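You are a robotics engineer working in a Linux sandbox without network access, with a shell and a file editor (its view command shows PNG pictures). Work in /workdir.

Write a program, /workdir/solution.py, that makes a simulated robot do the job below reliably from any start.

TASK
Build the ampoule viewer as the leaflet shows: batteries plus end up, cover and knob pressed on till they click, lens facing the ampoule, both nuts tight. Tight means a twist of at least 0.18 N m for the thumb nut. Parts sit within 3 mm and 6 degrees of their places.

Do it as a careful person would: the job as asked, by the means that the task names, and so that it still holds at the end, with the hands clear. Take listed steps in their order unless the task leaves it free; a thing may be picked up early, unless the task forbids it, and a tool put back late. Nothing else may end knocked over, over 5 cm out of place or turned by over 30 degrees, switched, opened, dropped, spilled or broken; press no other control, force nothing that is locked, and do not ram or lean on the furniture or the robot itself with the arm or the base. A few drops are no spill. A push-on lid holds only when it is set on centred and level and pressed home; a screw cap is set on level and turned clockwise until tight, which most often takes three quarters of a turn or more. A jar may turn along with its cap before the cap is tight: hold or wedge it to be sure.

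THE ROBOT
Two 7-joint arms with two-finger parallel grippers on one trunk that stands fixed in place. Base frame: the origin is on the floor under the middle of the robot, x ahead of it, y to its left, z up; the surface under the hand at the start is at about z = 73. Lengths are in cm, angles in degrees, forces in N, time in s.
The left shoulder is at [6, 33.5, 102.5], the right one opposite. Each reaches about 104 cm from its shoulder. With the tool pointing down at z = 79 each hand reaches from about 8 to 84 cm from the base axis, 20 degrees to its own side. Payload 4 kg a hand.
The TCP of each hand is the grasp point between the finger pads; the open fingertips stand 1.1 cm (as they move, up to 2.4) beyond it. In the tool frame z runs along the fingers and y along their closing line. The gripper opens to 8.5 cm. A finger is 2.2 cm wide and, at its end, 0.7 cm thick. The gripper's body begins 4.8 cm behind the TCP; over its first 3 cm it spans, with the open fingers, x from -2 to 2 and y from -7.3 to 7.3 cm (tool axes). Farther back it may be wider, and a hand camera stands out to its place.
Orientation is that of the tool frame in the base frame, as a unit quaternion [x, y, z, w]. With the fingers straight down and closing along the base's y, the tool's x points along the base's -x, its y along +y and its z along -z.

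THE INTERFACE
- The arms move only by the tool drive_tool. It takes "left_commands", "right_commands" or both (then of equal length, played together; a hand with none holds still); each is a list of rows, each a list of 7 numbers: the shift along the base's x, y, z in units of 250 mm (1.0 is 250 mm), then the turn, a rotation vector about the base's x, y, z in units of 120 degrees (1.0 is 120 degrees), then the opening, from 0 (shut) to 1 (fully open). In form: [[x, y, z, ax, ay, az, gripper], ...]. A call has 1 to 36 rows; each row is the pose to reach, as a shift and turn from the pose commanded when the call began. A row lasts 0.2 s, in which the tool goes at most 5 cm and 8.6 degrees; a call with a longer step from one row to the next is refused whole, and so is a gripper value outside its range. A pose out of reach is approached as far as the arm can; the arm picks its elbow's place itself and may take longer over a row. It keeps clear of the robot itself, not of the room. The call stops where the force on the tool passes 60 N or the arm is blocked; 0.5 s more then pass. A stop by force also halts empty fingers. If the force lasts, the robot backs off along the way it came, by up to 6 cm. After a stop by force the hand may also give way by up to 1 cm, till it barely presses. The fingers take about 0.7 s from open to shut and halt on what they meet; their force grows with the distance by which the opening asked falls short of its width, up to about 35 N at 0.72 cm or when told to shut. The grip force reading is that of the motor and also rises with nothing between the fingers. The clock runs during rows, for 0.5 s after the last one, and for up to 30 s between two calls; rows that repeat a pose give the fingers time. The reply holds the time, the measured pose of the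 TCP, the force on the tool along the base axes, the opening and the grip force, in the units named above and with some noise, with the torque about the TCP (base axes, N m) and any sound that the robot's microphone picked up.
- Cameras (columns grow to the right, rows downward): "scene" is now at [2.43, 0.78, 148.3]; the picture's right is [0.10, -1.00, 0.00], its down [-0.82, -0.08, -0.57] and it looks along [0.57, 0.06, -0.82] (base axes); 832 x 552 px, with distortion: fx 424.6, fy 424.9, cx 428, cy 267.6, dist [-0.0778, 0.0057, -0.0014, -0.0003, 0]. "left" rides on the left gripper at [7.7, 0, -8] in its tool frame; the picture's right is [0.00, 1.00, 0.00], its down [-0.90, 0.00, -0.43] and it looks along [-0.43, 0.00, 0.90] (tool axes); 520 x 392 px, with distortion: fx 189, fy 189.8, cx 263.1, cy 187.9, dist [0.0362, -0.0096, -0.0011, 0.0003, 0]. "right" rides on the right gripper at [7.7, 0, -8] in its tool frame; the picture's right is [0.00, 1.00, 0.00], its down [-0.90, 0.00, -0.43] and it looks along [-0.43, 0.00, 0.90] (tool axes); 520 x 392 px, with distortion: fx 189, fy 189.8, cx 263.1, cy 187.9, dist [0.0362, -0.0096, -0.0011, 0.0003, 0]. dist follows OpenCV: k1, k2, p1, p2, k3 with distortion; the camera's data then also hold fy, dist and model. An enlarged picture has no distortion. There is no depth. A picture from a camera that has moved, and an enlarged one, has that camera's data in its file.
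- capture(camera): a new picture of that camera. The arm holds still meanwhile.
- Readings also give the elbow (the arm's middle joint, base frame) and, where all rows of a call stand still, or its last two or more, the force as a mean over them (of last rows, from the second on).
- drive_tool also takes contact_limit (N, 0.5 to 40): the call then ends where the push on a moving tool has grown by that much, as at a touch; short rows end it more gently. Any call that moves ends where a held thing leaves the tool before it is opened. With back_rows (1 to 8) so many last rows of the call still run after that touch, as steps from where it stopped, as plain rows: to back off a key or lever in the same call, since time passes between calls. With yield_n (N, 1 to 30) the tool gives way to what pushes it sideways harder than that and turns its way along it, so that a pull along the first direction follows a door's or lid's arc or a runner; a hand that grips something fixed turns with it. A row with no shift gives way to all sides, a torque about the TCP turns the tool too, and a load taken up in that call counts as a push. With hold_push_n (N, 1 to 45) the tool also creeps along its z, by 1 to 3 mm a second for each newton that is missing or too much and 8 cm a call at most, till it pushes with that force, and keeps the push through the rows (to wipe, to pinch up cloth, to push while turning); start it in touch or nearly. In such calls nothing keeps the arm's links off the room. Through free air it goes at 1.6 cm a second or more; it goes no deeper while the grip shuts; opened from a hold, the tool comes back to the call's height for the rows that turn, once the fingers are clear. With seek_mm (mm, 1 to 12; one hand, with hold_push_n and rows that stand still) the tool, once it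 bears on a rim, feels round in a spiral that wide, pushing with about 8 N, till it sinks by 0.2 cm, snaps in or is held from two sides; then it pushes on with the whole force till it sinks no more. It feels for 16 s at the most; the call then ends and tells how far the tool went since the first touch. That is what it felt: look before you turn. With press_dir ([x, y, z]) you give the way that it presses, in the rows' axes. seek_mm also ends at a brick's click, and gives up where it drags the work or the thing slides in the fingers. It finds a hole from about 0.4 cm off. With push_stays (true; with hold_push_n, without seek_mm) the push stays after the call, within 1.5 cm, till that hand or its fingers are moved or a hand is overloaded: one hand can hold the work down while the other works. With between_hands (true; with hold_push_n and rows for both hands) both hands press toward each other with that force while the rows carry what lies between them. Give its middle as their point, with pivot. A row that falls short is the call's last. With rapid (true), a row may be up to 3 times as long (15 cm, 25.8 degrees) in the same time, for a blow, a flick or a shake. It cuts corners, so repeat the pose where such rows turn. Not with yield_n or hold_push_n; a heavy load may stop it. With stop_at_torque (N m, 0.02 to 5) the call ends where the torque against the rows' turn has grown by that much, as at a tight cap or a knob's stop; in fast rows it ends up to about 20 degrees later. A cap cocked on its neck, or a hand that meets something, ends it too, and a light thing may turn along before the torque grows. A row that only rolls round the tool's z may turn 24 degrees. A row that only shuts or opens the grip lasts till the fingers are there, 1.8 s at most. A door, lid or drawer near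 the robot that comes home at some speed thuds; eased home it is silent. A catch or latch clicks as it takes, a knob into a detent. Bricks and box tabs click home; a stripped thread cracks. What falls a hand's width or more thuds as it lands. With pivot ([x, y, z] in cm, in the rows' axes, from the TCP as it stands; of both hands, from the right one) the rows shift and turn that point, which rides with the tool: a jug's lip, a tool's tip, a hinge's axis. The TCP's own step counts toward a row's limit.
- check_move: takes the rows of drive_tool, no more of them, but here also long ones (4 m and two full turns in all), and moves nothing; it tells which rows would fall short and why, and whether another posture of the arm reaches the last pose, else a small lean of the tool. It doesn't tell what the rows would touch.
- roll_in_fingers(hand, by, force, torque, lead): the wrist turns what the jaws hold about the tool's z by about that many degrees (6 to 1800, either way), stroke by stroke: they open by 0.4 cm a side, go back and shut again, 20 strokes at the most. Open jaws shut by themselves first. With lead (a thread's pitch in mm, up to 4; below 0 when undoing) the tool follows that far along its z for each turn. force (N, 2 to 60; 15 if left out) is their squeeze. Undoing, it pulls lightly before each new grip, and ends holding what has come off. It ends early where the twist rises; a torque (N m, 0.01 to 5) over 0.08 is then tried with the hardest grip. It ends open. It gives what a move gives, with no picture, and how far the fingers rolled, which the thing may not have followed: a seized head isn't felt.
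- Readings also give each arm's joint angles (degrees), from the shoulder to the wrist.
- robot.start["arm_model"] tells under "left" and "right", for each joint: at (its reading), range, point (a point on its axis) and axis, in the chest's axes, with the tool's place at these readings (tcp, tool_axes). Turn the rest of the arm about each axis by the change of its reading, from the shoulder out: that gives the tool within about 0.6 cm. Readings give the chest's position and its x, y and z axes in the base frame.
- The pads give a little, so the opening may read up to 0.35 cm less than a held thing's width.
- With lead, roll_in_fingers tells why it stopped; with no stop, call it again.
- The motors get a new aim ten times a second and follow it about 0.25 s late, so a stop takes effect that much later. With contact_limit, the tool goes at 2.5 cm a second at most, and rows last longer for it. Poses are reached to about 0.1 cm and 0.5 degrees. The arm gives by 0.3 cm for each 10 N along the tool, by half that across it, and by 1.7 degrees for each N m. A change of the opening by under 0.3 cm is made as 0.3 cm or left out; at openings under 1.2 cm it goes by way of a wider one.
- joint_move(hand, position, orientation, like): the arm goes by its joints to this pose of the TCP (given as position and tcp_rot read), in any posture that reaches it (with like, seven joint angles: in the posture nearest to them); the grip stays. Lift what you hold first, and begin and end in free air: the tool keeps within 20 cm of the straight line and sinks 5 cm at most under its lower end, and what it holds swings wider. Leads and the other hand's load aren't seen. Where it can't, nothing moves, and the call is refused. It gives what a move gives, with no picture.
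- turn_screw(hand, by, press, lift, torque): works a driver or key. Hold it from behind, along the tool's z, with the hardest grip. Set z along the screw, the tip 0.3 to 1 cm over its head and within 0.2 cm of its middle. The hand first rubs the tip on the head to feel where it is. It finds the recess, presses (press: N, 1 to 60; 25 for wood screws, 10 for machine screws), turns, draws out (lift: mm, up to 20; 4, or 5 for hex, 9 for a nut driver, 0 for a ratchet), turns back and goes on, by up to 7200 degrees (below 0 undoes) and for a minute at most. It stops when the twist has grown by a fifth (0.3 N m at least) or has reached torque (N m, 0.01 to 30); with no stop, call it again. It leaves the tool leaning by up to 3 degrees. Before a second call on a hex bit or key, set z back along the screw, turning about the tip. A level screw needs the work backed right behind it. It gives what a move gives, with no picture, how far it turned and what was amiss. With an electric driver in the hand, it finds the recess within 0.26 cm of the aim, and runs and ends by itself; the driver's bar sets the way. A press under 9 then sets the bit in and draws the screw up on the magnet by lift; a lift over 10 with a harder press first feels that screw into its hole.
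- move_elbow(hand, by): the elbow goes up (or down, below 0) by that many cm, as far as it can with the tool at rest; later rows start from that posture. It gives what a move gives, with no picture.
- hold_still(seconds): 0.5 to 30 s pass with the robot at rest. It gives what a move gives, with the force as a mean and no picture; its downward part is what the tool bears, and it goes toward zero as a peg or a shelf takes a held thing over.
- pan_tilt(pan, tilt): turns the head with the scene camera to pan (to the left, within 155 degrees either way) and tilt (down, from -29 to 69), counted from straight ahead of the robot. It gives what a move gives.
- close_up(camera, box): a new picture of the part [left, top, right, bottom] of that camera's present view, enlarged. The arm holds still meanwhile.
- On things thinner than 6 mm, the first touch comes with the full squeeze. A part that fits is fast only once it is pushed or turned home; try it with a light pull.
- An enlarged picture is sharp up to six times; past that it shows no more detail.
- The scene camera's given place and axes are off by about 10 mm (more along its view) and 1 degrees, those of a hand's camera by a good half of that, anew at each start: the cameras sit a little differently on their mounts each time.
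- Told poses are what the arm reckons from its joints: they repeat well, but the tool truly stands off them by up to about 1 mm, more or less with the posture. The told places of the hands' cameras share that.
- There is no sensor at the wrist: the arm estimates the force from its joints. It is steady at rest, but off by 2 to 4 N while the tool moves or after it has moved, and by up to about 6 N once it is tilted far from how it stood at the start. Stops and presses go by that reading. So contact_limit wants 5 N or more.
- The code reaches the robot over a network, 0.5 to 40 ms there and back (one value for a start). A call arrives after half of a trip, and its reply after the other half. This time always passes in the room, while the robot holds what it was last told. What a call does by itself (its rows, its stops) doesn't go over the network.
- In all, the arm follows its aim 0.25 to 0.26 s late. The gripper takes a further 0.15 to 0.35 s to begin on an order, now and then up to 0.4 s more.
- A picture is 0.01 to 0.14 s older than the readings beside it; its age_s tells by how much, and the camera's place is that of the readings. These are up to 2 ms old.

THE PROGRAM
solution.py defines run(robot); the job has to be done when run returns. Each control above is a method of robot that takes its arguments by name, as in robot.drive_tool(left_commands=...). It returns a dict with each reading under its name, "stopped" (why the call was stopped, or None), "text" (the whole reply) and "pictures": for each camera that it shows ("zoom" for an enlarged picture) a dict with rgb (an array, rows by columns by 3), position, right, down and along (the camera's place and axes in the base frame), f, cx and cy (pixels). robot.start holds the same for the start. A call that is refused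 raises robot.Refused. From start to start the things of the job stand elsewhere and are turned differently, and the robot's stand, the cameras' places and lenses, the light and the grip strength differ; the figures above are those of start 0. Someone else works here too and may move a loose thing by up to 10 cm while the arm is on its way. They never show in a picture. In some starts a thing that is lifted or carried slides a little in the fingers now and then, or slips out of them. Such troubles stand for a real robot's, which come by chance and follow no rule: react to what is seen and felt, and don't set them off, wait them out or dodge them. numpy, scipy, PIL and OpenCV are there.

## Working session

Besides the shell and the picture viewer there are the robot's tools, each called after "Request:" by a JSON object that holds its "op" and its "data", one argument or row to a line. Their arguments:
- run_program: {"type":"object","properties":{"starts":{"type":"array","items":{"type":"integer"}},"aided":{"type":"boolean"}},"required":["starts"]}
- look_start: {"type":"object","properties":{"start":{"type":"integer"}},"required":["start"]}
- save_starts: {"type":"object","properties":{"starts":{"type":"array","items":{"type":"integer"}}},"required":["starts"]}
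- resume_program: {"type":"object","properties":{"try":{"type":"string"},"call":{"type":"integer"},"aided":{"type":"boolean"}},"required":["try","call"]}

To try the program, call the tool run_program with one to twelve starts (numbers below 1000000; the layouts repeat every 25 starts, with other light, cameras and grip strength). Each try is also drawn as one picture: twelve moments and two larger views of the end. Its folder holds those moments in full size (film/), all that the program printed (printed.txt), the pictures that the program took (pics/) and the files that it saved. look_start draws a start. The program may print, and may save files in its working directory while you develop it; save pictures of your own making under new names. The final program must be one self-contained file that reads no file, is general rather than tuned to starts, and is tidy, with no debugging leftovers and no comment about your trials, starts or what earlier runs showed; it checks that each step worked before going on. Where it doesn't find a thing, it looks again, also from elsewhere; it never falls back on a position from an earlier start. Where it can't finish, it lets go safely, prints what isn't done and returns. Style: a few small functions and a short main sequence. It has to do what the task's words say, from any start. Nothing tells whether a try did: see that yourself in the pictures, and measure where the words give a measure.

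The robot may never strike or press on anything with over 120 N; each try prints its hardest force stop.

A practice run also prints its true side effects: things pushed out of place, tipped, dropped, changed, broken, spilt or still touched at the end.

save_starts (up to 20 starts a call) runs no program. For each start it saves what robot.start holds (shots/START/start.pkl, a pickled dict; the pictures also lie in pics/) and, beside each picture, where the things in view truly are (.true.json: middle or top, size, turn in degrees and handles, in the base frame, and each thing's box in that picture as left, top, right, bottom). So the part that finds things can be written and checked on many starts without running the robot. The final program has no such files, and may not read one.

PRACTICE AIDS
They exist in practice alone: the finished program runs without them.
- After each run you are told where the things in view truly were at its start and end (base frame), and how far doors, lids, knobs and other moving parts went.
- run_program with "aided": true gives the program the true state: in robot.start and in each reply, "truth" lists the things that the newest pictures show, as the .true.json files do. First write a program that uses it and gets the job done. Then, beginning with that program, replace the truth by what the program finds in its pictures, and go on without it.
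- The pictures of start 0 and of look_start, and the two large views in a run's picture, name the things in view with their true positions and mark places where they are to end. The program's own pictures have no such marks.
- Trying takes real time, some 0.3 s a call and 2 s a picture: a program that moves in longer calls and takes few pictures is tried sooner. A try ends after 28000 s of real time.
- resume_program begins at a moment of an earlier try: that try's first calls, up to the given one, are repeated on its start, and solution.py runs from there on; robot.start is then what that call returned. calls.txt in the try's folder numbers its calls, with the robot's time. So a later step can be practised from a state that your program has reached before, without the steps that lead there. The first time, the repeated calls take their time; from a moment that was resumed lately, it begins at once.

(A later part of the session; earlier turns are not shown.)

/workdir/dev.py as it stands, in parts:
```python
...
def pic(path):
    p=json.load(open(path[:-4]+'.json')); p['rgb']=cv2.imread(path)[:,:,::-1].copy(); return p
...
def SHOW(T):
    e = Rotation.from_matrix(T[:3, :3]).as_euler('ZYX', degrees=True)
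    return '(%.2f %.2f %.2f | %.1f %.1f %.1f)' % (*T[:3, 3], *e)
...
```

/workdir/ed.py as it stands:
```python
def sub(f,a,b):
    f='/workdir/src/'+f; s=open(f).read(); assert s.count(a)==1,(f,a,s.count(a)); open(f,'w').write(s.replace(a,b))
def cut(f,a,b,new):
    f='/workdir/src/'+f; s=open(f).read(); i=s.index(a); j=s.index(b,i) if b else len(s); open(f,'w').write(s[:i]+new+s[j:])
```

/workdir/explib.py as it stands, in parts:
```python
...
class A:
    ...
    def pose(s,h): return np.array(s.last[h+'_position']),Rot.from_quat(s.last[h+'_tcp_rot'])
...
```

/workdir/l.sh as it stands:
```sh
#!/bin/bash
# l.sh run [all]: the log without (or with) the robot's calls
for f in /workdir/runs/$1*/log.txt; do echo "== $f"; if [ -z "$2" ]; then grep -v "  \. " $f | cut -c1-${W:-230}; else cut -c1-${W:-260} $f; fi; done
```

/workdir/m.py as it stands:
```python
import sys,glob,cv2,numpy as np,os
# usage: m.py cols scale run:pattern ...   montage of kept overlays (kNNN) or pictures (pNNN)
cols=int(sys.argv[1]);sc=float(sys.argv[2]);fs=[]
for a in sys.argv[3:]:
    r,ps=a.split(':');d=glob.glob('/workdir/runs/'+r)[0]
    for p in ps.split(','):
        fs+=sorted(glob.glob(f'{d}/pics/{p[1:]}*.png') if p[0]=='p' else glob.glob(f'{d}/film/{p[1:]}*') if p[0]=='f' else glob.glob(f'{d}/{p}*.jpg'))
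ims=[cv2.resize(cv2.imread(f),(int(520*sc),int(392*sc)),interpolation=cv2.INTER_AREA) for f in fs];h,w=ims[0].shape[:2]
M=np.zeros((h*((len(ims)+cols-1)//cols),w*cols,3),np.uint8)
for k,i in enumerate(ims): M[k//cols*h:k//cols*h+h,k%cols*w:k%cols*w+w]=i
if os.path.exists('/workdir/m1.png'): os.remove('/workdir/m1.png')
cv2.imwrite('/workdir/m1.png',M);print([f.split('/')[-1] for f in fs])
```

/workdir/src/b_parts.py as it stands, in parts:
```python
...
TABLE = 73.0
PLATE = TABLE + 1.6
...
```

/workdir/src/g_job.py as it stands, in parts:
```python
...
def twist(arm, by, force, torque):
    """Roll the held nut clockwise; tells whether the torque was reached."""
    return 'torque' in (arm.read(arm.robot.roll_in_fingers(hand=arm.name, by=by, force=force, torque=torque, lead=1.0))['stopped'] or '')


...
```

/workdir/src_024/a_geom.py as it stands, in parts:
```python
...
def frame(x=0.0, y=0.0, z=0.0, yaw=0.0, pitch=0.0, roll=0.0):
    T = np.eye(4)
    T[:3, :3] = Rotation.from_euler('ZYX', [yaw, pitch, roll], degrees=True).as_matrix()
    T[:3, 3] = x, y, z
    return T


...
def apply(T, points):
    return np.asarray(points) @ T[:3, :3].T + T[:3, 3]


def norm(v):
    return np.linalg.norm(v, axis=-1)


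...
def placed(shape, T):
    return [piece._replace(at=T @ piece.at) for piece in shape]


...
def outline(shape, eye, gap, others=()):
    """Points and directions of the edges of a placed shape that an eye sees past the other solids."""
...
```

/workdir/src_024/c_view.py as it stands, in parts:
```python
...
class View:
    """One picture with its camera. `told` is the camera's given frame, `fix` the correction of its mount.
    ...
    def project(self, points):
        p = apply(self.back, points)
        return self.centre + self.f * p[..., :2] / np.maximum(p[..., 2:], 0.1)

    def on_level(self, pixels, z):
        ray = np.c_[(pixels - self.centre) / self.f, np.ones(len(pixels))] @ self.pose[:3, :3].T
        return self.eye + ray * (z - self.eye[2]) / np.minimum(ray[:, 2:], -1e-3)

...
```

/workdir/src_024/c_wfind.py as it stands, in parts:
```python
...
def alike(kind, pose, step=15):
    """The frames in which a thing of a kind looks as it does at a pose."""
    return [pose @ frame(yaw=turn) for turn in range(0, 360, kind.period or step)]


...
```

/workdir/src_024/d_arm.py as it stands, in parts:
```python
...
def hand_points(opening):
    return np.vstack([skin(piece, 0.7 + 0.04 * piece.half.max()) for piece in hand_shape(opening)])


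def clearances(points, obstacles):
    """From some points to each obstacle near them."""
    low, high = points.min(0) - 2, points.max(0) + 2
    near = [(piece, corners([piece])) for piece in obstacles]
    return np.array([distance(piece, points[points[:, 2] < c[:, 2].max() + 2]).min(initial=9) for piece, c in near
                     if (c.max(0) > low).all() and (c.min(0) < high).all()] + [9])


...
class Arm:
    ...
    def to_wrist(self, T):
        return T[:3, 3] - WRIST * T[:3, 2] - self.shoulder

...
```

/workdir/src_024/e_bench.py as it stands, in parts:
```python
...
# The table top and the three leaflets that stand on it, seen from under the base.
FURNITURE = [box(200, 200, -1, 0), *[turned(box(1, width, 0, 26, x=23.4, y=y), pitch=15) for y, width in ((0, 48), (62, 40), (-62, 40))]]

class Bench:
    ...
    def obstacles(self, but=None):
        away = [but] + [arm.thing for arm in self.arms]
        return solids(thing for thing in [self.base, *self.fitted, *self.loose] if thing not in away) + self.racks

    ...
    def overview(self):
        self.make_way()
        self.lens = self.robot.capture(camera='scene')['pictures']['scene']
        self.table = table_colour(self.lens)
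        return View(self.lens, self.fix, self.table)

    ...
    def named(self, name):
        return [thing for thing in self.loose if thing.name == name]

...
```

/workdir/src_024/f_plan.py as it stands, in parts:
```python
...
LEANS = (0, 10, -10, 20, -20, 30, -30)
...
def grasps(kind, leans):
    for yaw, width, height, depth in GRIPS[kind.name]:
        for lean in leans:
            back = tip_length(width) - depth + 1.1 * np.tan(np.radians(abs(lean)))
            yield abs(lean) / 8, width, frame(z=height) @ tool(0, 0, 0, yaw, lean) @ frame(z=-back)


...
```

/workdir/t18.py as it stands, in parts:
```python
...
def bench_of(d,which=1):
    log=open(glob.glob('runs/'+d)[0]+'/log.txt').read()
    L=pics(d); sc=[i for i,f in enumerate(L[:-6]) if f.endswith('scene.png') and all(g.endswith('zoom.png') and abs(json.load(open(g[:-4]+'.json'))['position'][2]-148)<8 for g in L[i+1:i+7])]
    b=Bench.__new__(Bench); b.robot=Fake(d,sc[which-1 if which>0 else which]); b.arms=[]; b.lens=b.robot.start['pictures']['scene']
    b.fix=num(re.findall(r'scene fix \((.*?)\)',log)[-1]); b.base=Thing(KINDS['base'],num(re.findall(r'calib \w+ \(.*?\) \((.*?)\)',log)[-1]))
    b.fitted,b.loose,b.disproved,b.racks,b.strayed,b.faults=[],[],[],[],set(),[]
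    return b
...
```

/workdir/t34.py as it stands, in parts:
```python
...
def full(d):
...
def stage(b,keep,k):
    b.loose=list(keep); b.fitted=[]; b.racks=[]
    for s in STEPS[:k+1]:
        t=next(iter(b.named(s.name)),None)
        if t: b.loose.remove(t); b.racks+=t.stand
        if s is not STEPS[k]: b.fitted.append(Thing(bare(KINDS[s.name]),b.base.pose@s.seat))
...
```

Request:
{"op": "run_program", "data": {
  "starts": [12,13,14,15,16,17]
}}

```text
start 12: the program ran to its end; ended at 1970 s after 641 calls; force stops 0; side effects: none; picture: runs/024_start12/film.png
truly, at the start (base frame, cm): grooved post middle [32.8, 18.9, 79.4], turned -55.0 degrees; grooved post middle [35.9, 14.3, 79.4], turned -55.0 degrees; grooved post middle [39.1, 9.6, 79.4], turned -55.0 degrees; black panel middle [69.0, -0.5, 79.1], turned -85.0 degrees; white panel middle [70.1, -13.7, 79.1], turned -85.0 degrees; lamp bar middle [68.2, 27.9, 73.8], turned -108.0 degrees; battery middle [75.3, 8.7, 75.5], turned 132.0 degrees; battery middle [52.8, 15.6, 75.5], turned -56.0 degrees; spinner cup middle [53.6, -40.3, 74.4], turned 51.0 degrees; lens stalk middle [77.1, -7.9, 75.0], turned -54.0 degrees; magnifying lens middle [53.2, 2.2, 77.9], turned -72.0 degrees; test ampoule middle [45.4, -36.2, 77.1], turned -74.0 degrees; thumb nut middle [70.6, -30.8, 73.7], turned 105.0 degrees; thumb nut middle [40.4, -5.6, 73.7], turned -4.0 degrees; battery cover middle [66.6, -42.0, 74.4], turned -125.0 degrees; dimmer knob middle [56.1, -22.3, 73.9], turned 161.0 degrees
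truly, at the end (base frame, cm): grooved post middle [58.8, 3.5, 79.8], turned -90.0 degrees; grooved post middle [58.8, -7.5, 79.8], turned -89.0 degrees; grooved post middle [58.8, -18.5, 79.8], turned -91.0 degrees; black panel middle [58.7, -2.1, 80.0], turned -90.0 degrees; white panel middle [58.9, -12.9, 79.9], turned -90.0 degrees; lamp bar middle [68.2, 27.9, 73.8], turned -108.0 degrees; spinner cup middle [53.6, -7.5, 76.0], turned 128.0 degrees; lens stalk middle [49.0, -7.5, 76.6], turned -130.0 degrees; magnifying lens middle [53.3, 2.5, 77.9], turned -87.0 degrees; test ampoule middle [53.5, -7.4, 79.4], turned -44.0 degrees; thumb nut middle [70.6, -30.8, 73.7], turned 105.0 degrees; thumb nut middle [40.4, -5.6, 73.7], turned -4.0 degrees; battery cover middle [49.8, 1.3, 78.8], turned -90.0 degrees; dimmer knob middle [49.8, -17.0, 75.7], turned 146.0 degrees; white order box inner wall middle [36.2, 63.0, 73.1], turned to 0.0 degrees (shut 90.0, open 0.0); white order box wall top middle [38.5, 63.0, 73.1], turned to -0.0 degrees (shut 90.0, open 0.0)
truly, parts that move: white order box inner wall turns from 90 (shut) to 0 (open) degrees: 0 at the start, 0 to 0 on the way, 0 at the end; white order box wall top turns from 90 (shut) to 0 (open) degrees: -0 at the start, -0 to -0 on the way, -0 at the end
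Trouble: the stalk was dropped.
Trouble: no hand can take the lens.
Trouble: no hand can take the lens.
Trouble: no hand can take the lens.
Trouble: the lens is not where it was seen.
Trouble: no lens is to be seen.
Trouble: no hand can take the lens.
Trouble: no hand can take the lens.
Trouble: no hand can take the lens.
Trouble: no lens is to be seen.
Trouble: no hand can take the lens.
Trouble: the lens is not where it was seen.
Trouble: the lens is not where it was seen.
Not done: the lens is not fitted; the bar is not fitted; the nut is not fitted; the nut is not fitted.

start 13: the program ran to its end; ended at 1022 s after 377 calls; force stops 0; side effects: none; picture: runs/024_start13/film.png
truly, at the start (base frame, cm): grooved post middle [50.2, 23.9, 79.4], turned -88.0 degrees; grooved post middle [50.4, 18.3, 79.4], turned -88.0 degrees; grooved post middle [50.6, 12.7, 79.4], turned -88.0 degrees; black panel middle [69.6, -3.8, 79.1], turned -90.0 degrees; white panel middle [69.6, -17.0, 79.1], turned -90.0 degrees; lamp bar middle [68.6, 18.3, 73.8], turned -84.0 degrees; battery middle [58.0, 25.1, 75.5], turned 35.0 degrees; battery middle [42.1, -4.0, 75.5], turned 55.0 degrees; spinner cup middle [41.1, -19.8, 74.4], turned -50.0 degrees; lens stalk middle [62.9, -18.3, 75.0], turned -64.0 degrees; magnifying lens middle [44.3, -43.3, 76.3], turned -39.0 degrees; test ampoule middle [55.0, -39.4, 77.1], turned -74.0 degrees; thumb nut middle [52.2, -45.8, 73.7], turned 143.0 degrees; thumb nut middle [75.4, -10.5, 73.7], turned -91.0 degrees; battery cover middle [78.3, -43.4, 74.4], turned 35.0 degrees; dimmer knob middle [29.7, -37.0, 73.9], turned 45.0 degrees
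truly, at the end (base frame, cm): grooved post middle [58.8, 3.6, 79.8], turned -90.0 degrees; grooved post middle [58.8, -18.4, 79.8], turned -90.0 degrees; grooved post middle [58.8, -7.5, 79.8], turned -89.0 degrees; black panel middle [58.8, -2.0, 80.0], turned -91.0 degrees; white panel middle [58.8, -12.9, 80.0], turned -90.0 degrees; lamp bar middle [68.6, 18.3, 73.8], turned -84.0 degrees; battery middle [49.7, -0.1, 77.3], turned 35.0 degrees; battery middle [49.8, 2.9, 77.3], turned 54.0 degrees; spinner cup middle [41.1, -19.8, 74.4], turned -50.0 degrees; lens stalk middle [62.9, -18.3, 75.0], turned -64.0 degrees; magnifying lens middle [44.3, -43.3, 76.3], turned -39.0 degrees; test ampoule middle [55.0, -39.4, 77.1], turned -74.0 degrees; thumb nut middle [52.2, -45.8, 73.7], turned 143.0 degrees; thumb nut middle [75.4, -10.5, 73.7], turned -91.0 degrees; battery cover middle [78.3, -43.4, 74.4], turned 35.0 degrees; dimmer knob middle [49.8, -17.0, 75.7], turned 13.0 degrees
Trouble: the stalk is not where it was seen.
Trouble: no hand can take the cover.
Trouble: no hand can take the cover.
Trouble: no hand can take the cover.
Trouble: no hand can take the cover.
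Trouble: no hand can take the cover.
Trouble: no hand can take the cover.
Trouble: no hand can take the cover.
Trouble: no hand can take the cover.
Trouble: no hand can take the cover.
Trouble: no hand can take the cover.
Trouble: no hand can take the cover.
Trouble: no hand can take the cover.
Not done: the cover is not fitted; the stalk is not fitted; the cup is not fitted; the ampoule is not fitted; the lens is not fitted; the bar is not fitted; the nut is not fitted; the nut is not fitted.

start 14: the program ran to its end; ended at 1211 s after 407 calls; force stops 0; side effects: none; picture: runs/024_start14/film.png
truly, at the start (base frame, cm): grooved post middle [44.5, 26.4, 79.4], turned -111.0 degrees; grooved post middle [42.5, 21.2, 79.4], turned -111.0 degrees; grooved post middle [40.5, 16.0, 79.4], turned -111.0 degrees; black panel middle [71.6, 20.2, 79.1], turned -84.0 degrees; white panel middle [73.0, 7.0, 79.1], turned -84.0 degrees; lamp bar middle [75.5, 44.9, 73.8], turned 90.0 degrees; battery middle [81.6, 8.2, 75.5], turned 133.0 degrees; battery middle [60.4, 43.9, 75.5], turned -139.0 degrees; spinner cup middle [46.6, 2.5, 74.4], turned 73.0 degrees; lens stalk middle [46.7, -7.1, 75.0], turned -106.0 degrees; magnifying lens middle [60.6, -21.3, 76.3], turned 39.0 degrees; test ampoule middle [52.6, -25.0, 77.1], turned -88.0 degrees; thumb nut middle [80.5, -18.2, 73.7], turned -46.0 degrees; thumb nut middle [60.1, -9.1, 73.7], turned -139.0 degrees; battery cover middle [71.0, -16.9, 74.4], turned 170.0 degrees; dimmer knob middle [63.2, -18.2, 73.9], turned 65.0 degrees
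truly, at the end (base frame, cm): grooved post middle [63.8, -3.5, 79.8], turned -90.0 degrees; grooved post middle [63.8, 18.6, 79.8], turned -90.0 degrees; grooved post middle [63.8, 7.5, 79.8], turned -90.0 degrees; black panel middle [63.8, 13.0, 79.9], turned -90.0 degrees; white panel middle [63.8, 2.0, 79.9], turned -90.0 degrees; lamp bar middle [63.2, 7.5, 86.2], turned -90.0 degrees; battery middle [54.9, 14.8, 77.3], turned -137.0 degrees; battery middle [54.8, 17.8, 77.3], turned 176.0 degrees; spinner cup middle [58.6, 7.5, 76.0], turned 148.0 degrees; lens stalk middle [54.0, 7.5, 76.6], turned -91.0 degrees; magnifying lens middle [54.0, 7.6, 80.7], turned 90.0 degrees; test ampoule middle [58.5, 7.5, 79.4], turned -74.0 degrees; thumb nut middle [63.8, -3.5, 87.7], turned -140.0 degrees; thumb nut middle [63.8, 18.5, 87.7], turned 67.0 degrees; battery cover middle [54.8, 16.3, 78.8], turned 90.0 degrees; dimmer knob middle [54.8, -2.0, 75.7], turned 130.0 degrees
The viewer is built.

start 15: the program ran to its end; ended at 1160 s after 381 calls; force stops 0; side effects: none; picture: runs/024_start15/film.png
truly, at the start (base frame, cm): grooved post middle [35.6, 28.5, 79.4], turned -64.0 degrees; grooved post middle [38.1, 23.5, 79.4], turned -64.0 degrees; grooved post middle [40.6, 18.5, 79.4], turned -64.0 degrees; black panel middle [69.9, 10.6, 79.1], turned -90.0 degrees; white panel middle [70.0, -2.6, 79.1], turned -90.0 degrees; lamp bar middle [59.3, 30.7, 73.8], turned 51.0 degrees; battery middle [41.4, 4.5, 75.5], turned 28.0 degrees; battery middle [40.7, 40.5, 75.5], turned -136.0 degrees; spinner cup middle [68.5, -17.6, 74.4], turned 78.0 degrees; lens stalk middle [64.8, -13.0, 75.0], turned 118.0 degrees; magnifying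 lens middle [64.6, -33.4, 76.3], turned -120.0 degrees; test ampoule middle [51.9, -28.8, 77.1], turned -58.0 degrees; thumb nut middle [69.6, -10.8, 73.7], turned 123.0 degrees; thumb nut middle [60.6, -28.0, 73.7], turned 117.0 degrees; battery cover middle [35.6, -4.7, 74.4], turned 47.0 degrees; dimmer knob middle [61.1, -22.5, 73.9], turned 100.0 degrees
truly, at the end (base frame, cm): grooved post middle [58.8, -8.4, 79.8], turned -90.0 degrees; grooved post middle [58.8, 13.5, 79.8], turned -91.0 degrees; grooved post middle [58.8, 2.5, 79.8], turned -89.0 degrees; black panel middle [58.7, 8.0, 79.9], turned -90.0 degrees; white panel middle [58.9, -2.9, 80.0], turned -90.0 degrees; lamp bar middle [58.2, 2.4, 86.2], turned -90.0 degrees; battery middle [49.8, 12.9, 77.3], turned 28.0 degrees; battery middle [49.8, 9.8, 77.3], turned -151.0 degrees; spinner cup middle [53.6, 2.6, 76.0], turned 122.0 degrees; lens stalk middle [49.0, 2.5, 76.6], turned 133.0 degrees; magnifying lens middle [49.0, 2.6, 80.7], turned -90.0 degrees; test ampoule middle [53.5, 2.5, 79.4], turned -29.0 degrees; thumb nut middle [58.8, 13.5, 87.7], turned 133.0 degrees; thumb nut middle [58.8, -8.5, 87.7], turned 96.0 degrees; battery cover middle [49.8, 11.3, 78.8], turned 90.0 degrees; dimmer knob middle [49.8, -7.0, 75.7], turned 136.0 degrees
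The viewer is built.

start 16: the program ran to its end; ended at 1136 s after 501 calls; force stops 0; side effects: none; picture: runs/024_start16/film.png
truly, at the start (base frame, cm): grooved post middle [48.1, 42.4, 79.4], turned -89.0 degrees; grooved post middle [48.1, 36.8, 79.4], turned -89.0 degrees; grooved post middle [48.2, 31.2, 79.4], turned -89.0 degrees; black panel middle [66.0, 26.3, 79.1], turned -85.0 degrees; white panel middle [67.2, 13.2, 79.1], turned -85.0 degrees; lamp bar middle [78.5, 45.8, 73.8], turned 107.0 degrees; battery middle [36.9, 13.1, 75.5], turned 172.0 degrees; battery middle [34.9, 36.6, 75.5], turned 49.0 degrees; spinner cup middle [68.0, -9.8, 74.4], turned -134.0 degrees; lens stalk middle [56.8, -4.4, 75.0], turned -55.0 degrees; magnifying lens middle [42.7, 4.7, 76.3], turned 47.0 degrees; test ampoule middle [47.7, -19.5, 77.1], turned -96.0 degrees; thumb nut middle [62.2, -13.8, 73.7], turned 117.0 degrees; thumb nut middle [71.5, -21.0, 73.7], turned -35.0 degrees; battery cover middle [68.9, -2.8, 74.4], turned 163.0 degrees; dimmer knob middle [37.3, 0.0, 73.9], turned -3.0 degrees
truly, at the end (base frame, cm): grooved post middle [58.8, 23.5, 79.8], turned -90.0 degrees; grooved post middle [58.8, 12.5, 79.8], turned -90.0 degrees; grooved post middle [58.8, 1.5, 79.8], turned -90.0 degrees; black panel middle [58.7, 17.9, 79.9], turned -90.0 degrees; white panel middle [58.8, 6.9, 79.9], turned -90.0 degrees; lamp bar middle [78.5, 45.8, 73.8], turned 107.0 degrees; spinner cup middle [53.6, 12.5, 76.0], turned -90.0 degrees; lens stalk middle [49.0, 12.5, 76.6], turned -40.0 degrees; magnifying lens middle [49.0, 12.5, 80.7], turned 90.0 degrees; test ampoule middle [53.5, 12.6, 79.4], turned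 -22.0 degrees; thumb nut middle [62.2, -13.8, 73.7], turned 117.0 degrees; thumb nut middle [71.5, -21.0, 73.7], turned -35.0 degrees; battery cover middle [49.8, 21.3, 78.8], turned -90.0 degrees; dimmer knob middle [49.8, 3.0, 75.7], turned -49.0 degrees; white order box right front ear middle [40.7, 72.3, 73.1], turned to -0.0 degrees (shut 90.0, open 0.0); white order box inner wall middle [36.2, 83.0, 73.1], turned to 0.0 degrees (shut 90.0, open 0.0)
truly, parts that move: white order box right front ear turns from 90 (shut) to 0 (open) degrees: -0 at the start, -0 to -0 on the way, -0 at the end; white order box inner wall turns from 90 (shut) to 0 (open) degrees: 0 at the start, 0 to 0 on the way, 0 at the end
Trouble: the left hand does not see the base clearly.
Trouble: no hand can take the bar.
Trouble: no hand can take the bar.
Trouble: no hand can take the bar.
Trouble: no hand can take the bar.
Trouble: the bar is not where it was seen.
Trouble: no bar is to be seen.
Trouble: no hand can take the bar.
Trouble: no hand can take the bar.
Trouble: no hand can take the bar.
Trouble: no hand can take the bar.
Trouble: no hand can take the bar.
Trouble: no hand can take the bar.
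Not done: the bar is not fitted; the nut is not fitted; the nut is not fitted.

start 17: the program ran to its end; ended at 1169 s after 393 calls; force stops 0; side effects: none; picture: runs/024_start17/film.png
truly, at the start (base frame, cm): grooved post middle [36.9, 31.0, 79.4], turned -95.0 degrees; grooved post middle [36.5, 25.4, 79.4], turned -95.0 degrees; grooved post middle [36.0, 19.8, 79.4], turned -95.0 degrees; black panel middle [65.9, 26.1, 79.1], turned -85.0 degrees; white panel middle [67.0, 13.0, 79.1], turned -85.0 degrees; lamp bar middle [61.9, 47.7, 73.8], turned 4.0 degrees; battery middle [50.1, 38.0, 75.5], turned 12.0 degrees; battery middle [41.0, 40.3, 75.5], turned -150.0 degrees; spinner cup middle [62.7, -21.0, 74.4], turned 74.0 degrees; lens stalk middle [27.7, -8.2, 75.0], turned 98.0 degrees; magnifying lens middle [62.5, -7.4, 76.3], turned 25.0 degrees; test ampoule middle [54.5, -22.2, 77.1], turned -85.0 degrees; thumb nut middle [65.7, 3.7, 73.7], turned -147.0 degrees; thumb nut middle [69.8, -5.2, 73.7], turned -17.0 degrees; battery cover middle [36.4, -6.6, 74.4], turned 162.0 degrees; dimmer knob middle [67.8, -21.2, 73.9], turned -63.0 degrees
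truly, at the end (base frame, cm): grooved post middle [58.8, 23.6, 79.8], turned -89.0 degrees; grooved post middle [58.8, 1.5, 79.8], turned -90.0 degrees; grooved post middle [58.8, 12.5, 79.8], turned -90.0 degrees; black panel middle [58.9, 18.0, 80.0], turned -90.0 degrees; white panel middle [58.8, 7.1, 79.9], turned -91.0 degrees; lamp bar middle [58.2, 12.5, 86.2], turned -90.0 degrees; spinner cup middle [53.6, 12.6, 76.0], turned 148.0 degrees; lens stalk middle [49.0, 12.6, 76.6], turned 128.0 degrees; magnifying lens middle [49.0, 12.5, 80.7], turned 90.0 degrees; test ampoule middle [53.6, 12.6, 79.4], turned -70.0 degrees; thumb nut middle [58.8, 23.5, 87.7], turned 60.0 degrees; thumb nut middle [58.8, 1.5, 87.7], turned -40.0 degrees; battery cover middle [49.8, 21.3, 78.8], turned -90.0 degrees; dimmer knob middle [49.8, 3.0, 75.7], turned -92.0 degrees; white order box right front ear middle [40.7, 72.3, 73.1], turned to -0.0 degrees (shut 90.0, open 0.0); white order box inner wall middle [36.1, 83.0, 73.1], turned to 0.0 degrees (shut 90.0, open 0.0)
truly, parts that move: white order box right front ear turns from 90 (shut) to 0 (open) degrees: -0 at the start, -0 to -0 on the way, -0 at the end; white order box inner wall turns from 90 (shut) to 0 (open) degrees: 0 at the start, 0 to 0 on the way, 0 at the end; white order box wall top turns from 90 (shut) to 0 (open) degrees: -0 at the start, -0 to -0 on the way, -0 at the end
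Trouble: the fingers did not get round the bar.
The viewer is built.
```

```bash
cd /workdir; python3 m.py 2 1.5 024_start12:p004 024_start13:p004 024_start16:p004 024_start14:p004; for s in 12 13 16; do W=1500 ./l.sh 024_start$s | grep survey | sed -n '1p;3p' | sed 's/vial[^;]*; //g; s/,73.0 / /g' ; done
```

```text
['004_scene.png', '004_scene.png']
[29] survey cover 66.8,-41.8 55 r99; knob 56.2,-22.2 0 r98; nut 40.7,-5.5 0 r93; cup 53.8,-40.2 0 r91; black panel 69.2,-0.4,73.7 95 r88; nut 70.9,-30.6 0 r87; battery 53.0,15.7 0 r77; bar 68.5,28.2 -107 r77; battery 75.6,8.9 0 r76; block 43.9,-30.2 105 r74; white panel 70.3,-13.5,73.7 95 r70; post 39.3,9.7,73.8 126 r69; ampoule 45.7,-36.1,73.4 0 r69; post 32.9,18.9,73.8 123 r66; post 36.1,14.3,73.8 123 r57; stalk 76.9,-6.0 0 r45
[263] survey nut 40.7,-5.5 0 r93; cup 53.8,-40.2 0 r91; nut 70.9,-30.6 0 r85; bar 68.5,28.2 -107 r77; block 43.9,-30.2 105 r75; ampoule 45.7,-36.1,73.4 0 r68; stalk 77.3,-7.7 0 r67
[30] survey knob 29.6,-37.0 0 r95; black panel 69.6,-3.9,73.7 90 r94; cover 78.2,-43.4 35 r92; cup 41.1,-19.8 0 r90; nut 52.1,-45.9 0 r81; bar 68.8,18.3 -84 r81; block 53.3,-33.6 105 r80; post 50.4,23.9,73.8 91 r78; battery 58.2,25.2 0 r78; nut 75.4,-10.6 0 r77; white panel 69.5,-17.1,73.7 89 r74; stalk 63.0,-18.3 0 r74; battery 42.3,-4.0 0 r72; post 50.5,18.3,73.8 99 r72; ampoule 55.0,-39.5,73.4 0 r71; post 50.8,12.7,73.8 94 r69; lens 44.3,-43.4 132 r60
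[149] survey knob 29.6,-37.0 0 r93; cover 78.2,-43.4 35 r92; cup 41.1,-19.8 0 r90; nut 75.4,-10.6 0 r83; nut 52.1,-45.9 0 r82; block 53.3,-33.6 105 r80; bar 68.8,18.3 -84 r80; battery 58.2,25.1 0 r79; stalk_ 52.6,42.0 -90 r73; battery 42.3,-4.0 0 r72; ampoule 55.0,-39.5,73.4 0 r71; lens 44.3,-43.4 132 r59
[41] survey knob 37.8,0.1 0 r93; nut 69.3,-19.9 0 r79; nut 60.7,-13.2 0 r77; stalk 55.8,-4.2 0 r73; lens 43.0,4.6 45 r67; bar 75.5,43.2 105 r66; cover 67.3,-2.9 165 r64; post 48.0,29.4,73.8 103 r64; ampoule 47.7,-18.6,73.4 0 r62; post 47.7,34.7,73.8 127 r60; battery 37.7,12.6 0 r58; block 48.2,-13.3 84 r57; battery 35.8,35.0 0 r56; cup 66.3,-9.3 0 r55; black panel 64.2,24.5,73.7 84 r50; white panel 65.3,11.9,73.7 98 r50; post 47.8,39.7,73.8 117 r47
[335] survey nut 69.3,-19.9 0 r78; nut 60.7,-13.2 0 r78; bar 75.5,43.2 105 r65; block 47.6,29.3 91 r39
```

View /workdir/m1.png

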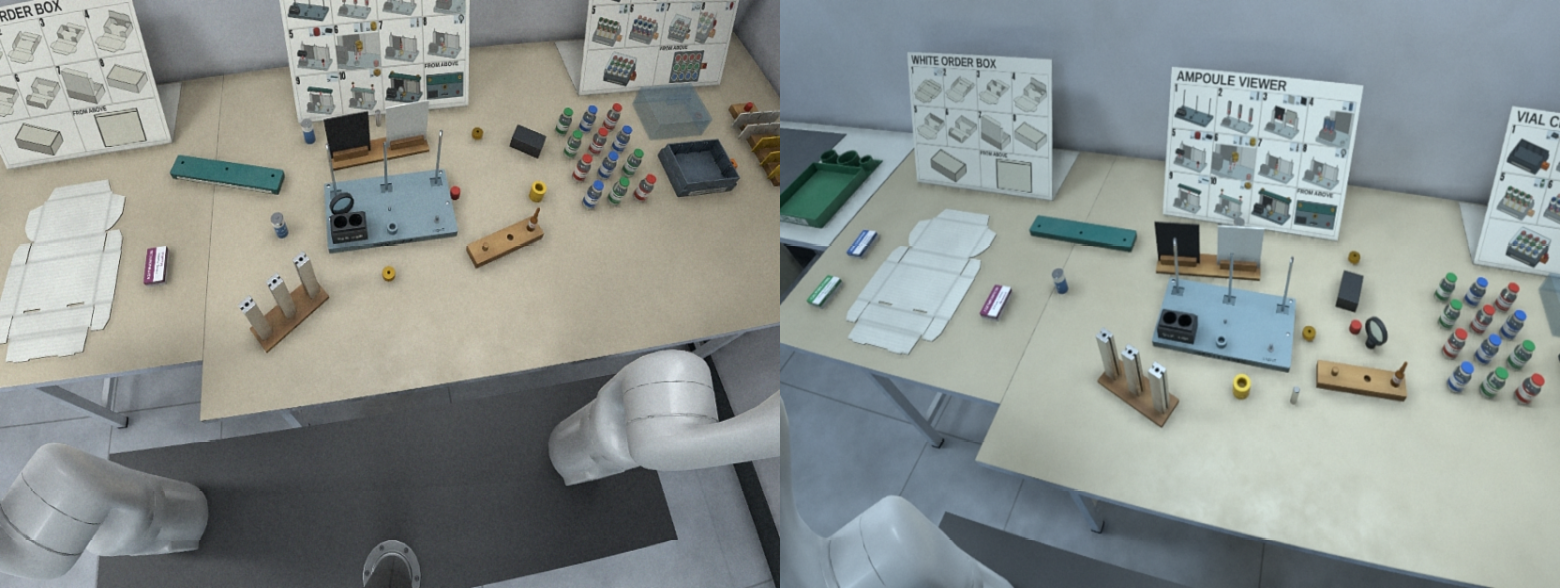

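```bash
cd /workdir; W=250 ./l.sh 024_start16 | head -14; for s in 12 13 14 15 17; do W=250 ./l.sh 024_start$s | grep -E "base|scene f|calib"; done;  ls runs/024_start16/pics | grep png | head -14 | tr '\n' ' '; ls runs/024_start13/pics | grep png | head -4 | tr '\n' ' '
```

```text
== /workdir/runs/024_start16/log.txt
[4] base [('(56.97 10.04 74.60 | -0.6 0.0 -0.0)', 0.75)]
[5] scene fits [0.45, 0.47, 0.48, 0.84, 0.84, 0.82, 0.82, 0.82]
[13] calib left (0.25 0.12 -0.84 | -0.2 0.1 0.0) (58.65 12.38 74.60 | -0.1 0.0 0.1) [0.34, 0.34, 0.4, 0.35]
[13] TROUBLE the left hand does not see the base clearly 
[16] scene fits [0.45, 0.45, 0.39, 0.37, 0.37, 0.3, 0.3, 0.23]
[24] calib left (-0.16 0.41 -2.05 | -0.2 0.1 -0.5) (58.66 12.48 74.60 | 0.1 0.1 -0.0) [0.69, 0.75, 0.77, 0.82]
[33] calib right (-0.02 -0.43 0.54 | -0.1 -0.2 0.2) (58.68 12.47 74.59 | 0.0 0.0 -0.0) [0.76, 0.72, 0.77, 0.82]
[33] scene fix (-0.50 -4.03 4.62 | -0.2 -0.8 -1.9)
[41] survey knob 37.8,0.1,73.0 0 r93; vial 67.8,-41.9,73.0 0 r89; vial 61.9,-36.0,73.0 0 r88; vial 56.0,-30.0,73.0 0 r87; vial 56.0,-36.0,73.0 0 r87; vial 50.0,-42.1,73.0 0 r86; vial 56.0,-42.0,73.0 0 r85; vial 62.0,-41.9,73.0 0 r85; vial 50.0,-35.9,
[41] plan post left cost 1.243 w 1.98 (47.95 29.40 84.83 | -76.4 0.0 180.0) (58.68 1.47 85.23 | -90.0 -0.0 180.0)
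[43] inspect post (47.95 29.40 73.80 | 103.6 -0.0 0.0) -> (48.05 31.24 73.80 | 90.5 -0.0 0.0) 0.532 [0:0.15 0:0.53 0:0.22 0:0.17]
[43] plan post left cost 1.233 w 1.98 (48.05 31.24 84.83 | -89.5 0.0 180.0) (58.68 1.47 85.23 | -90.0 -0.0 180.0)
[45] inspect post (48.05 31.24 73.80 | 90.5 -0.0 0.0) -> (48.09 31.25 73.79 | 90.2 0.0 -0.0) 0.702 [0:0.67 0:0.70 0:0.15 0:0.16]
[3] base [('(59.78 -5.92 74.60 | 0.2 0.0 0.0)', 0.8), ('(62.37 5.21 74.60 | 61.8 0.0 -0.0)', 0.18)]
[4] scene fits [0.39, 0.44, 0.46, 0.85, 0.85, 0.86, 0.85, 0.54]
[12] calib left (-0.12 -0.43 -0.80 | -0.3 -0.1 0.3) (58.87 -7.48 74.60 | -0.1 0.0 0.1) [0.7, 0.73, 0.8, 0.79]
[21] calib right (-0.03 0.31 0.18 | -0.3 0.8 0.1) (59.02 -7.37 74.60 | 0.1 -0.1 0.1) [0.73, 0.72, 0.78, 0.82]
[21] scene fix (1.24 0.56 -1.25 | 0.0 0.2 0.0)
[4] base [('(61.33 -6.03 74.60 | 0.8 -0.0 -0.0)', 0.53), ('(64.46 2.17 74.60 | 37.2 0.0 -0.0)', 0.3)]
[5] scene fits [0.87, 0.86, 0.86, 0.86, 0.86, 0.45, 0.5, 0.5]
[13] calib left (-0.19 0.23 -0.14 | -0.5 -0.1 0.4) (58.81 -7.54 74.60 | -0.1 0.1 -0.0) [0.7, 0.71, 0.77, 0.76]
[22] calib right (-0.57 0.06 -1.08 | 0.6 -1.2 0.3) (58.87 -7.53 74.60 | -0.1 0.1 0.0) [0.76, 0.72, 0.73, 0.82]
[22] scene fix (-0.11 0.38 1.14 | 0.7 1.2 -1.0)
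[3] base [('(58.96 3.06 74.60 | -13.4 -0.0 -0.0)', 0.32), ('(60.70 5.98 74.60 | 1.9 0.0 -0.0)', 0.77)]
[4] scene fits [0.46, 0.48, 0.53, 0.82, 0.82, 0.85, 0.85, 0.78]
[12] calib left (0.22 0.01 0.45 | 0.4 -0.0 -0.3) (63.88 7.71 74.60 | 0.1 -0.1 0.1) [0.66, 0.72, 0.7, 0.74]
[21] calib right (0.44 0.37 0.78 | 0.4 -0.3 -0.1) (63.81 7.69 74.60 | 0.1 0.0 0.1) [0.76, 0.71, 0.76, 0.84]
[21] scene fix (1.09 -0.57 1.66 | 1.7 -1.4 1.5)
[3] base [('(59.85 1.52 74.60 | -0.3 -0.0 -0.0)', 0.77), ('(59.85 1.53 74.60 | -0.3 -0.0 -0.0)', 0.77)]
[4] scene fits [0.45, 0.48, 0.85, 0.85, 0.85, 0.85, 0.61, 0.47]
[12] calib left (0.32 -0.30 -0.41 | -0.1 -0.3 -0.1) (58.84 2.51 74.60 | -0.1 -0.0 0.0) [0.72, 0.75, 0.8, 0.8]
[21] calib right (-0.08 -0.23 0.26 | -0.2 -0.2 0.7) (58.74 2.49 74.60 | 0.2 -0.0 0.0) [0.72, 0.7, 0.76, 0.8]
[21] scene fix (0.29 0.82 -0.08 | -0.4 -0.9 0.0)
[4] base [('(60.03 10.68 74.60 | -0.6 -0.0 -0.0)', 0.78)]
[5] scene fits [0.53, 0.85, 0.86, 0.86, 0.86, 0.56, 0.53, 0.47]
[13] calib left (-0.27 0.15 -0.19 | 0.5 0.5 0.4) (58.87 12.64 74.60 | 0.1 -0.0 0.1) [0.68, 0.77, 0.8, 0.83]
[22] calib right (0.32 -0.17 0.38 | 0.0 0.5 -0.2) (58.83 12.66 74.60 | 0.1 -0.0 0.1) [0.75, 0.69, 0.75, 0.82]
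[22] scene fix (-0.35 0.38 1.06 | -0.5 -1.1 0.1)
000_left.png 000_right.png 000_scene.png 005_scene.png 006_zoom.png 009_zoom.png 011_zoom.png 013_zoom.png 016_zoom.png 017_left.png 020_zoom.png 023_zoom.png 025_zoom.png 027_zoom.png 000_left.png 000_right.png 000_scene.png 006_scene.png 
```

```bash
cd /workdir; export OMP_NUM_THREADS=1; W=1500 ./l.sh 024_start12 | grep survey | grep -o "^\[[0-9]*\]\|lens[^;]*" | tr '\n' ' '; echo; W=200 ./l.sh 024_start12 | grep -E "lens|stalk|TROUB" | grep -v "survey\|sweep.*\[\]" | head -24; W=200 ./l.sh 024_start17 | grep -E "bar" | grep -v survey; W=1500 ./l.sh 024_start13 | grep survey | sed -n 2p | grep -o "vial[^;]*\|stalk[^;]*" | tr '\n' ' '
```

```text
[29] [139] [263] [326] lens_ 56.3,2.8,74.6 0 r50 [353] [360] [378] [385] [399] lens_ 68.9,3.6,73.0 78 r37 [412] [419] [456] lens_ 56.1,2.8,74.6 -6 r58 [483] [490] [508] [515] [529] [536] [571] lens_ 56.3,2.8,74.6 -5 r46 [598] [605] [626] [633] lens_ 69.0,3.6,73.0 78 r36 
[247] plan stalk right cost 3.746 w 1.2 (77.03 -7.70 77.72 | 180.0 10.0 180.0) (49.14 -7.11 79.30 | 105.1 9.9 179.9)
[249] inspect stalk (77.33 -7.70 73.00 | -0.0 0.0 0.0) -> (77.40 -7.80 73.00 | -0.0 -0.0 0.0) 0.694 [0:0.69 0:0.69 0:0.16]
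[252] gripped stalk -0.04 24.5 (0.05 -0.05 -0.02 | -0.3 -0.2 -0.0)
[253] hold stalk S (-0.01 0.02 0.01 | 0.0 0.0 -0.3) 0.77 0.72 
[254] TROUBLE the stalk was dropped 
[263] plan stalk right cost 3.752 w 1.2 (77.03 -7.72 77.72 | -180.0 10.0 -180.0) (49.14 -7.11 79.30 | 105.1 9.9 179.9)
[265] inspect stalk (77.33 -7.72 73.00 | -0.0 0.0 -0.0) -> (77.39 -7.85 73.00 | -0.0 -0.0 0.0) 0.668 [0:0.67 0:0.67 0:0.15 1:0.24 1:0.21]
[268] gripped stalk -0.04 24.6 (0.05 0.00 0.12 | -0.1 0.3 -0.1)
[269] hold stalk S (0.03 0.00 0.01 | 0.0 0.0 0.3) 0.73 0.71 
[272] hold stalk  (-0.02 0.01 0.02 | 0.0 0.1 0.0) 0.77 0.72 
[273] seat stalk (-0.01 0.01 -0.01 | 0.1 -0.0 0.0) [0.4]
[278] stopped stalk (0.02 0.04 -0.06 | -0.0 0.2 0.1)
[281] SEATED stalk (-0.02 0.02 -0.04 | -0.0 0.1 -0.0) rate 0.786
[346] TROUBLE no hand can take the lens 
[364] sweep lens 70.025 -7.371 [('(58.04 1.32 74.60 | -141.0 -0.0 -0.0)', 0.37)]
[368] sweep lens 40.025 -7.371 [('(53.50 2.63 74.60 | 91.7 0.0 -0.0)', 0.78)]
[371] TROUBLE no hand can take the lens 
[389] sweep lens 40.025 -7.371 [('(53.63 3.13 74.60 | 95.4 -0.0 0.0)', 0.49)]
[392] TROUBLE no hand can take the lens 
[401] plan lens_ left cost 13.099 w 4.95 (69.22 5.05 75.08 | -101.8 -65.0 -180.0) (31.02 -13.84 78.31 | -90.0 31.0 180.0)
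[403] inspect lens (68.93 3.64 73.00 | 78.2 -0.0 -0.0) -> (68.27 2.95 73.80 | 106.6 0.0 -0.0) 0.166 [1:0.03 0:0.17 0:0.06 0:0.06 1:0.06 1:0.07 1:0.04 2:0.08 2:0.06 2:0.10]
[403] TROUBLE the lens is not where it was seen 
[441] sweep lens 70.025 -39.371 [('(78.02 -51.37 73.00 | 150.0 0.0 0.0)', 0.36)]
[447] TROUBLE no lens is to be seen 
[292] plan bar left cost 1.893 w 5.0 (61.98 47.96 75.39 | 3.4 0.0 180.0) (58.13 12.65 87.78 | -89.9 0.1 -180.0)
[294] inspect bar (61.98 47.96 73.00 | 3.4 0.0 -0.0) -> (61.92 47.78 73.01 | 3.5 -0.0 0.0) 0.86 [0:0.86 0:0.86]
[296] gripped bar 1.55 0.1 (-0.02 0.02 0.92 | 0.1 0.0 0.6)
[296] TROUBLE the fingers did not get round the bar 
[305] plan bar left cost 1.884 w 5.0 (57.01 46.02 75.39 | 3.0 0.0 180.0) (58.13 12.65 87.78 | -89.9 0.1 -180.0)
[307] inspect bar (57.01 46.02 73.00 | 3.0 0.0 -0.0) -> (56.98 45.79 73.01 | 3.0 -0.0 0.0) 0.929 [0:0.93 0:0.93]
[310] gripped bar -0.01 39.7 (-0.05 0.03 -0.02 | 0.1 -0.3 -0.1)
[311] hold bar S (0.00 0.01 0.01 | -0.1 0.1 0.1) 0.76 0.79 
[314] hold bar  (0.00 0.00 0.02 | 0.0 0.0 0.0) 0.84 0.79 
[316] seat bar (0.04 -0.01 0.00 | 0.1 -0.0 0.0) [0.85, 0.28]
[322] stopped bar (-0.03 0.02 0.04 | 0.1 -0.0 0.1)
[325] SEATED bar (0.00 0.06 0.02 | 0.1 -0.1 -0.1) rate 0.789
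vial 63.4,-58.1,73.0 0 r87 vial 56.9,-51.6,73.0 0 r86 vial 57.0,-58.0,73.0 0 r85 vial 50.2,-51.7,73.0 0 r82 vial 50.5,-57.8,73.0 0 r81 vial 69.4,-51.6,73.0 0 r81 vial 63.5,-51.9,73.0 0 r79 vial 69.7,-57.9,73.0 0 r74 stalk 47.3,-16.2,74.6 0 r50 
```

```bash
cd /workdir; python3 - <<'E'
import cv2,glob,numpy as np
a=cv2.imread('runs/024_start13/pics/006_scene.png'); b=cv2.imread('runs/024_start16/pics/005_scene.png')
cv2.imwrite('m1.png',np.hstack([a[:400,60:],b[:400,:760]]))
E
```

```text
(no output)
```

View /workdir/m1.png

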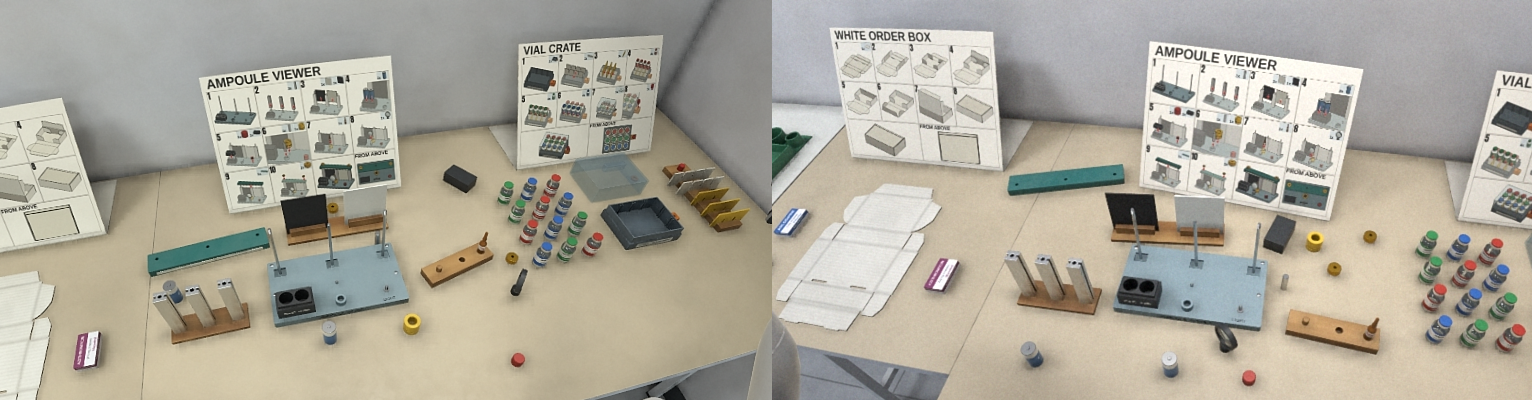

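```bash
cd /workdir; export OMP_NUM_THREADS=1; cat > t43.py <<'E'
from t34 import *
def und(p,uv):
    K=np.array([[p['f'],0,p['cx']],[0,p['fy'],p['cy']],[0,0,1]]);W=K.copy();W[1,1]=p['f']
    return cv2.undistortPoints(np.array(uv,float)[:,None],K,np.array(p['dist']),P=W)[:,0]
if __name__=='__main__':
  for r,n,uv in (('024_start13',6,[(288,212),(460,187),(577,170),(708,153),(152,222)]),('024_start12',4,[(186,136),(316,118),(500,100),(622,91)]),('024_start14',4,[(141,170),(291,189),(409,200),(592,225),(727,220)])):
    b=bench_of(r); p=pic(glob.glob(f'runs/{r}/pics/{n:03d}_scene.png')[0]); v=View(p,b.fix)
    print(r,(v.on_level(und(p,uv),73)-b.base.place)[:,:2].round(1).tolist())
  b=full('024_start13'); stage(b,list(b.loose),7); t=b.named('cover')[0]
  F=placed(FURNITURE,b.base.pose@frame(z=TABLE-PLATE)); a=b.arms[1]
  for c,w,g in grasps(t.kind,LEANS):
    for P in alike(t.kind,t.pose):
        T=P@g; print(c,SHOW(T),'%.1f %.1f tw %d'%(norm(a.to_wrist(T)),norm(a.to_wrist(frame(z=6)@T)),a.twist(T)),clearances(apply(T,hand_points(w+1.5)),F).min().round(2),clearances(apply(T,hand_points(w+1.5)),b.obstacles(t)).min().round(2))
E
python3 t43.py
```

```text
024_start13 [[21.8, 21.3], [21.1, -20.9], [20.9, -52.9], [20.2, -93.9], [26.0, 53.8]]
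024_start12 [[20.4, 49.2], [21.1, 19.5], [20.9, -23.4], [20.6, -53.7]]
024_start14 [[21.1, 93.9], [20.8, 49.5], [22.1, 20.0], [21.8, -21.6], [29.4, -51.5]]
0.0 (78.24 -43.46 75.92 | -144.8 -0.0 -180.0) 73.1 73.7 tw 316 -0.44 8.38
0.0 (78.24 -43.46 75.92 | 35.2 0.0 180.0) 73.1 73.7 tw 136 -0.44 8.38
1.25 (78.04 -43.61 76.10 | -144.8 10.0 -180.0) 69.0 69.7 tw 313 -0.39 7.66
1.25 (78.45 -43.32 76.10 | 35.2 10.0 180.0) 77.3 77.8 tw 139 0.44 9
1.25 (78.45 -43.32 76.10 | -144.8 -10.0 -180.0) 77.3 77.8 tw 319 0.44 8.94
1.25 (78.04 -43.61 76.10 | 35.2 -10.0 180.0) 69.0 69.7 tw 133 -0.39 7.66
2.5 (77.79 -43.78 76.23 | -144.8 20.0 -180.0) 65.3 65.8 tw 310 -0.47 1.45
2.5 (78.70 -43.15 76.23 | 35.2 20.0 180.0) 81.5 81.9 tw 142 0.91 9
2.5 (78.70 -43.15 76.23 | -144.8 -20.0 -180.0) 81.5 81.9 tw 322 0.91 9.0
2.5 (77.79 -43.78 76.23 | 35.2 -20.0 180.0) 65.3 65.8 tw 130 -0.47 6.66
3.75 (77.48 -44.00 76.31 | -144.8 30.0 -180.0) 61.9 62.3 tw 306 -0.48 -0.09
3.75 (79.00 -42.93 76.31 | 35.2 30.0 180.0) 85.7 85.9 tw 144 1.1 9
3.75 (79.00 -42.93 76.31 | -144.8 -30.0 -180.0) 85.7 85.9 tw 324 1.1 9
3.75 (77.48 -44.00 76.31 | 35.2 -30.0 180.0) 61.9 62.3 tw 126 -0.48 2.06
```

```bash
cd /workdir; export OMP_NUM_THREADS=1; python3 - <<'E'
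from ed import *
sub('e_bench.py',"x=23.4, y=y), pitch=15) for y, width in ((0, 48), (62, 40), (-62, 40))]]","x=24, y=y), pitch=15) for y, width in ((0, 45), (71, 45), (-74, 45))]]")
E
python3 build.py; cat > t44.py <<'E'
from t18 import *
ims=[]
for r in ['024_start15','024_start17','020_start84','020_start86','020_start79','020_start82','023_start101','023_start103','023_start105','022_start100','022_start102','021_start81']:
    try: b=bench_of(r)
    except Exception as e: print(r,e); continue
    v=b.overview(); F=placed(FURNITURE[1:],b.base.pose@frame(z=TABLE-PLATE))
    im=np.ascontiguousarray(v.rgb.astype(np.uint8)[:,:,::-1])
    for u in v.project(outline(F,v.eye,1.5)[0]): cv2.circle(im,(int(u[0]),int(u[1])),2,(255,0,255),-1)
    ims.append(cv2.resize(im[:250],(520,156),interpolation=cv2.INTER_AREA))
while len(ims)%3: ims.append(0*ims[0])
cv2.imwrite('m1.png',np.vstack([np.hstack(ims[k:k+3]) for k in range(0,len(ims),3)]))
E
python3 t44.py
```

```text
021_start81 list index out of range
```

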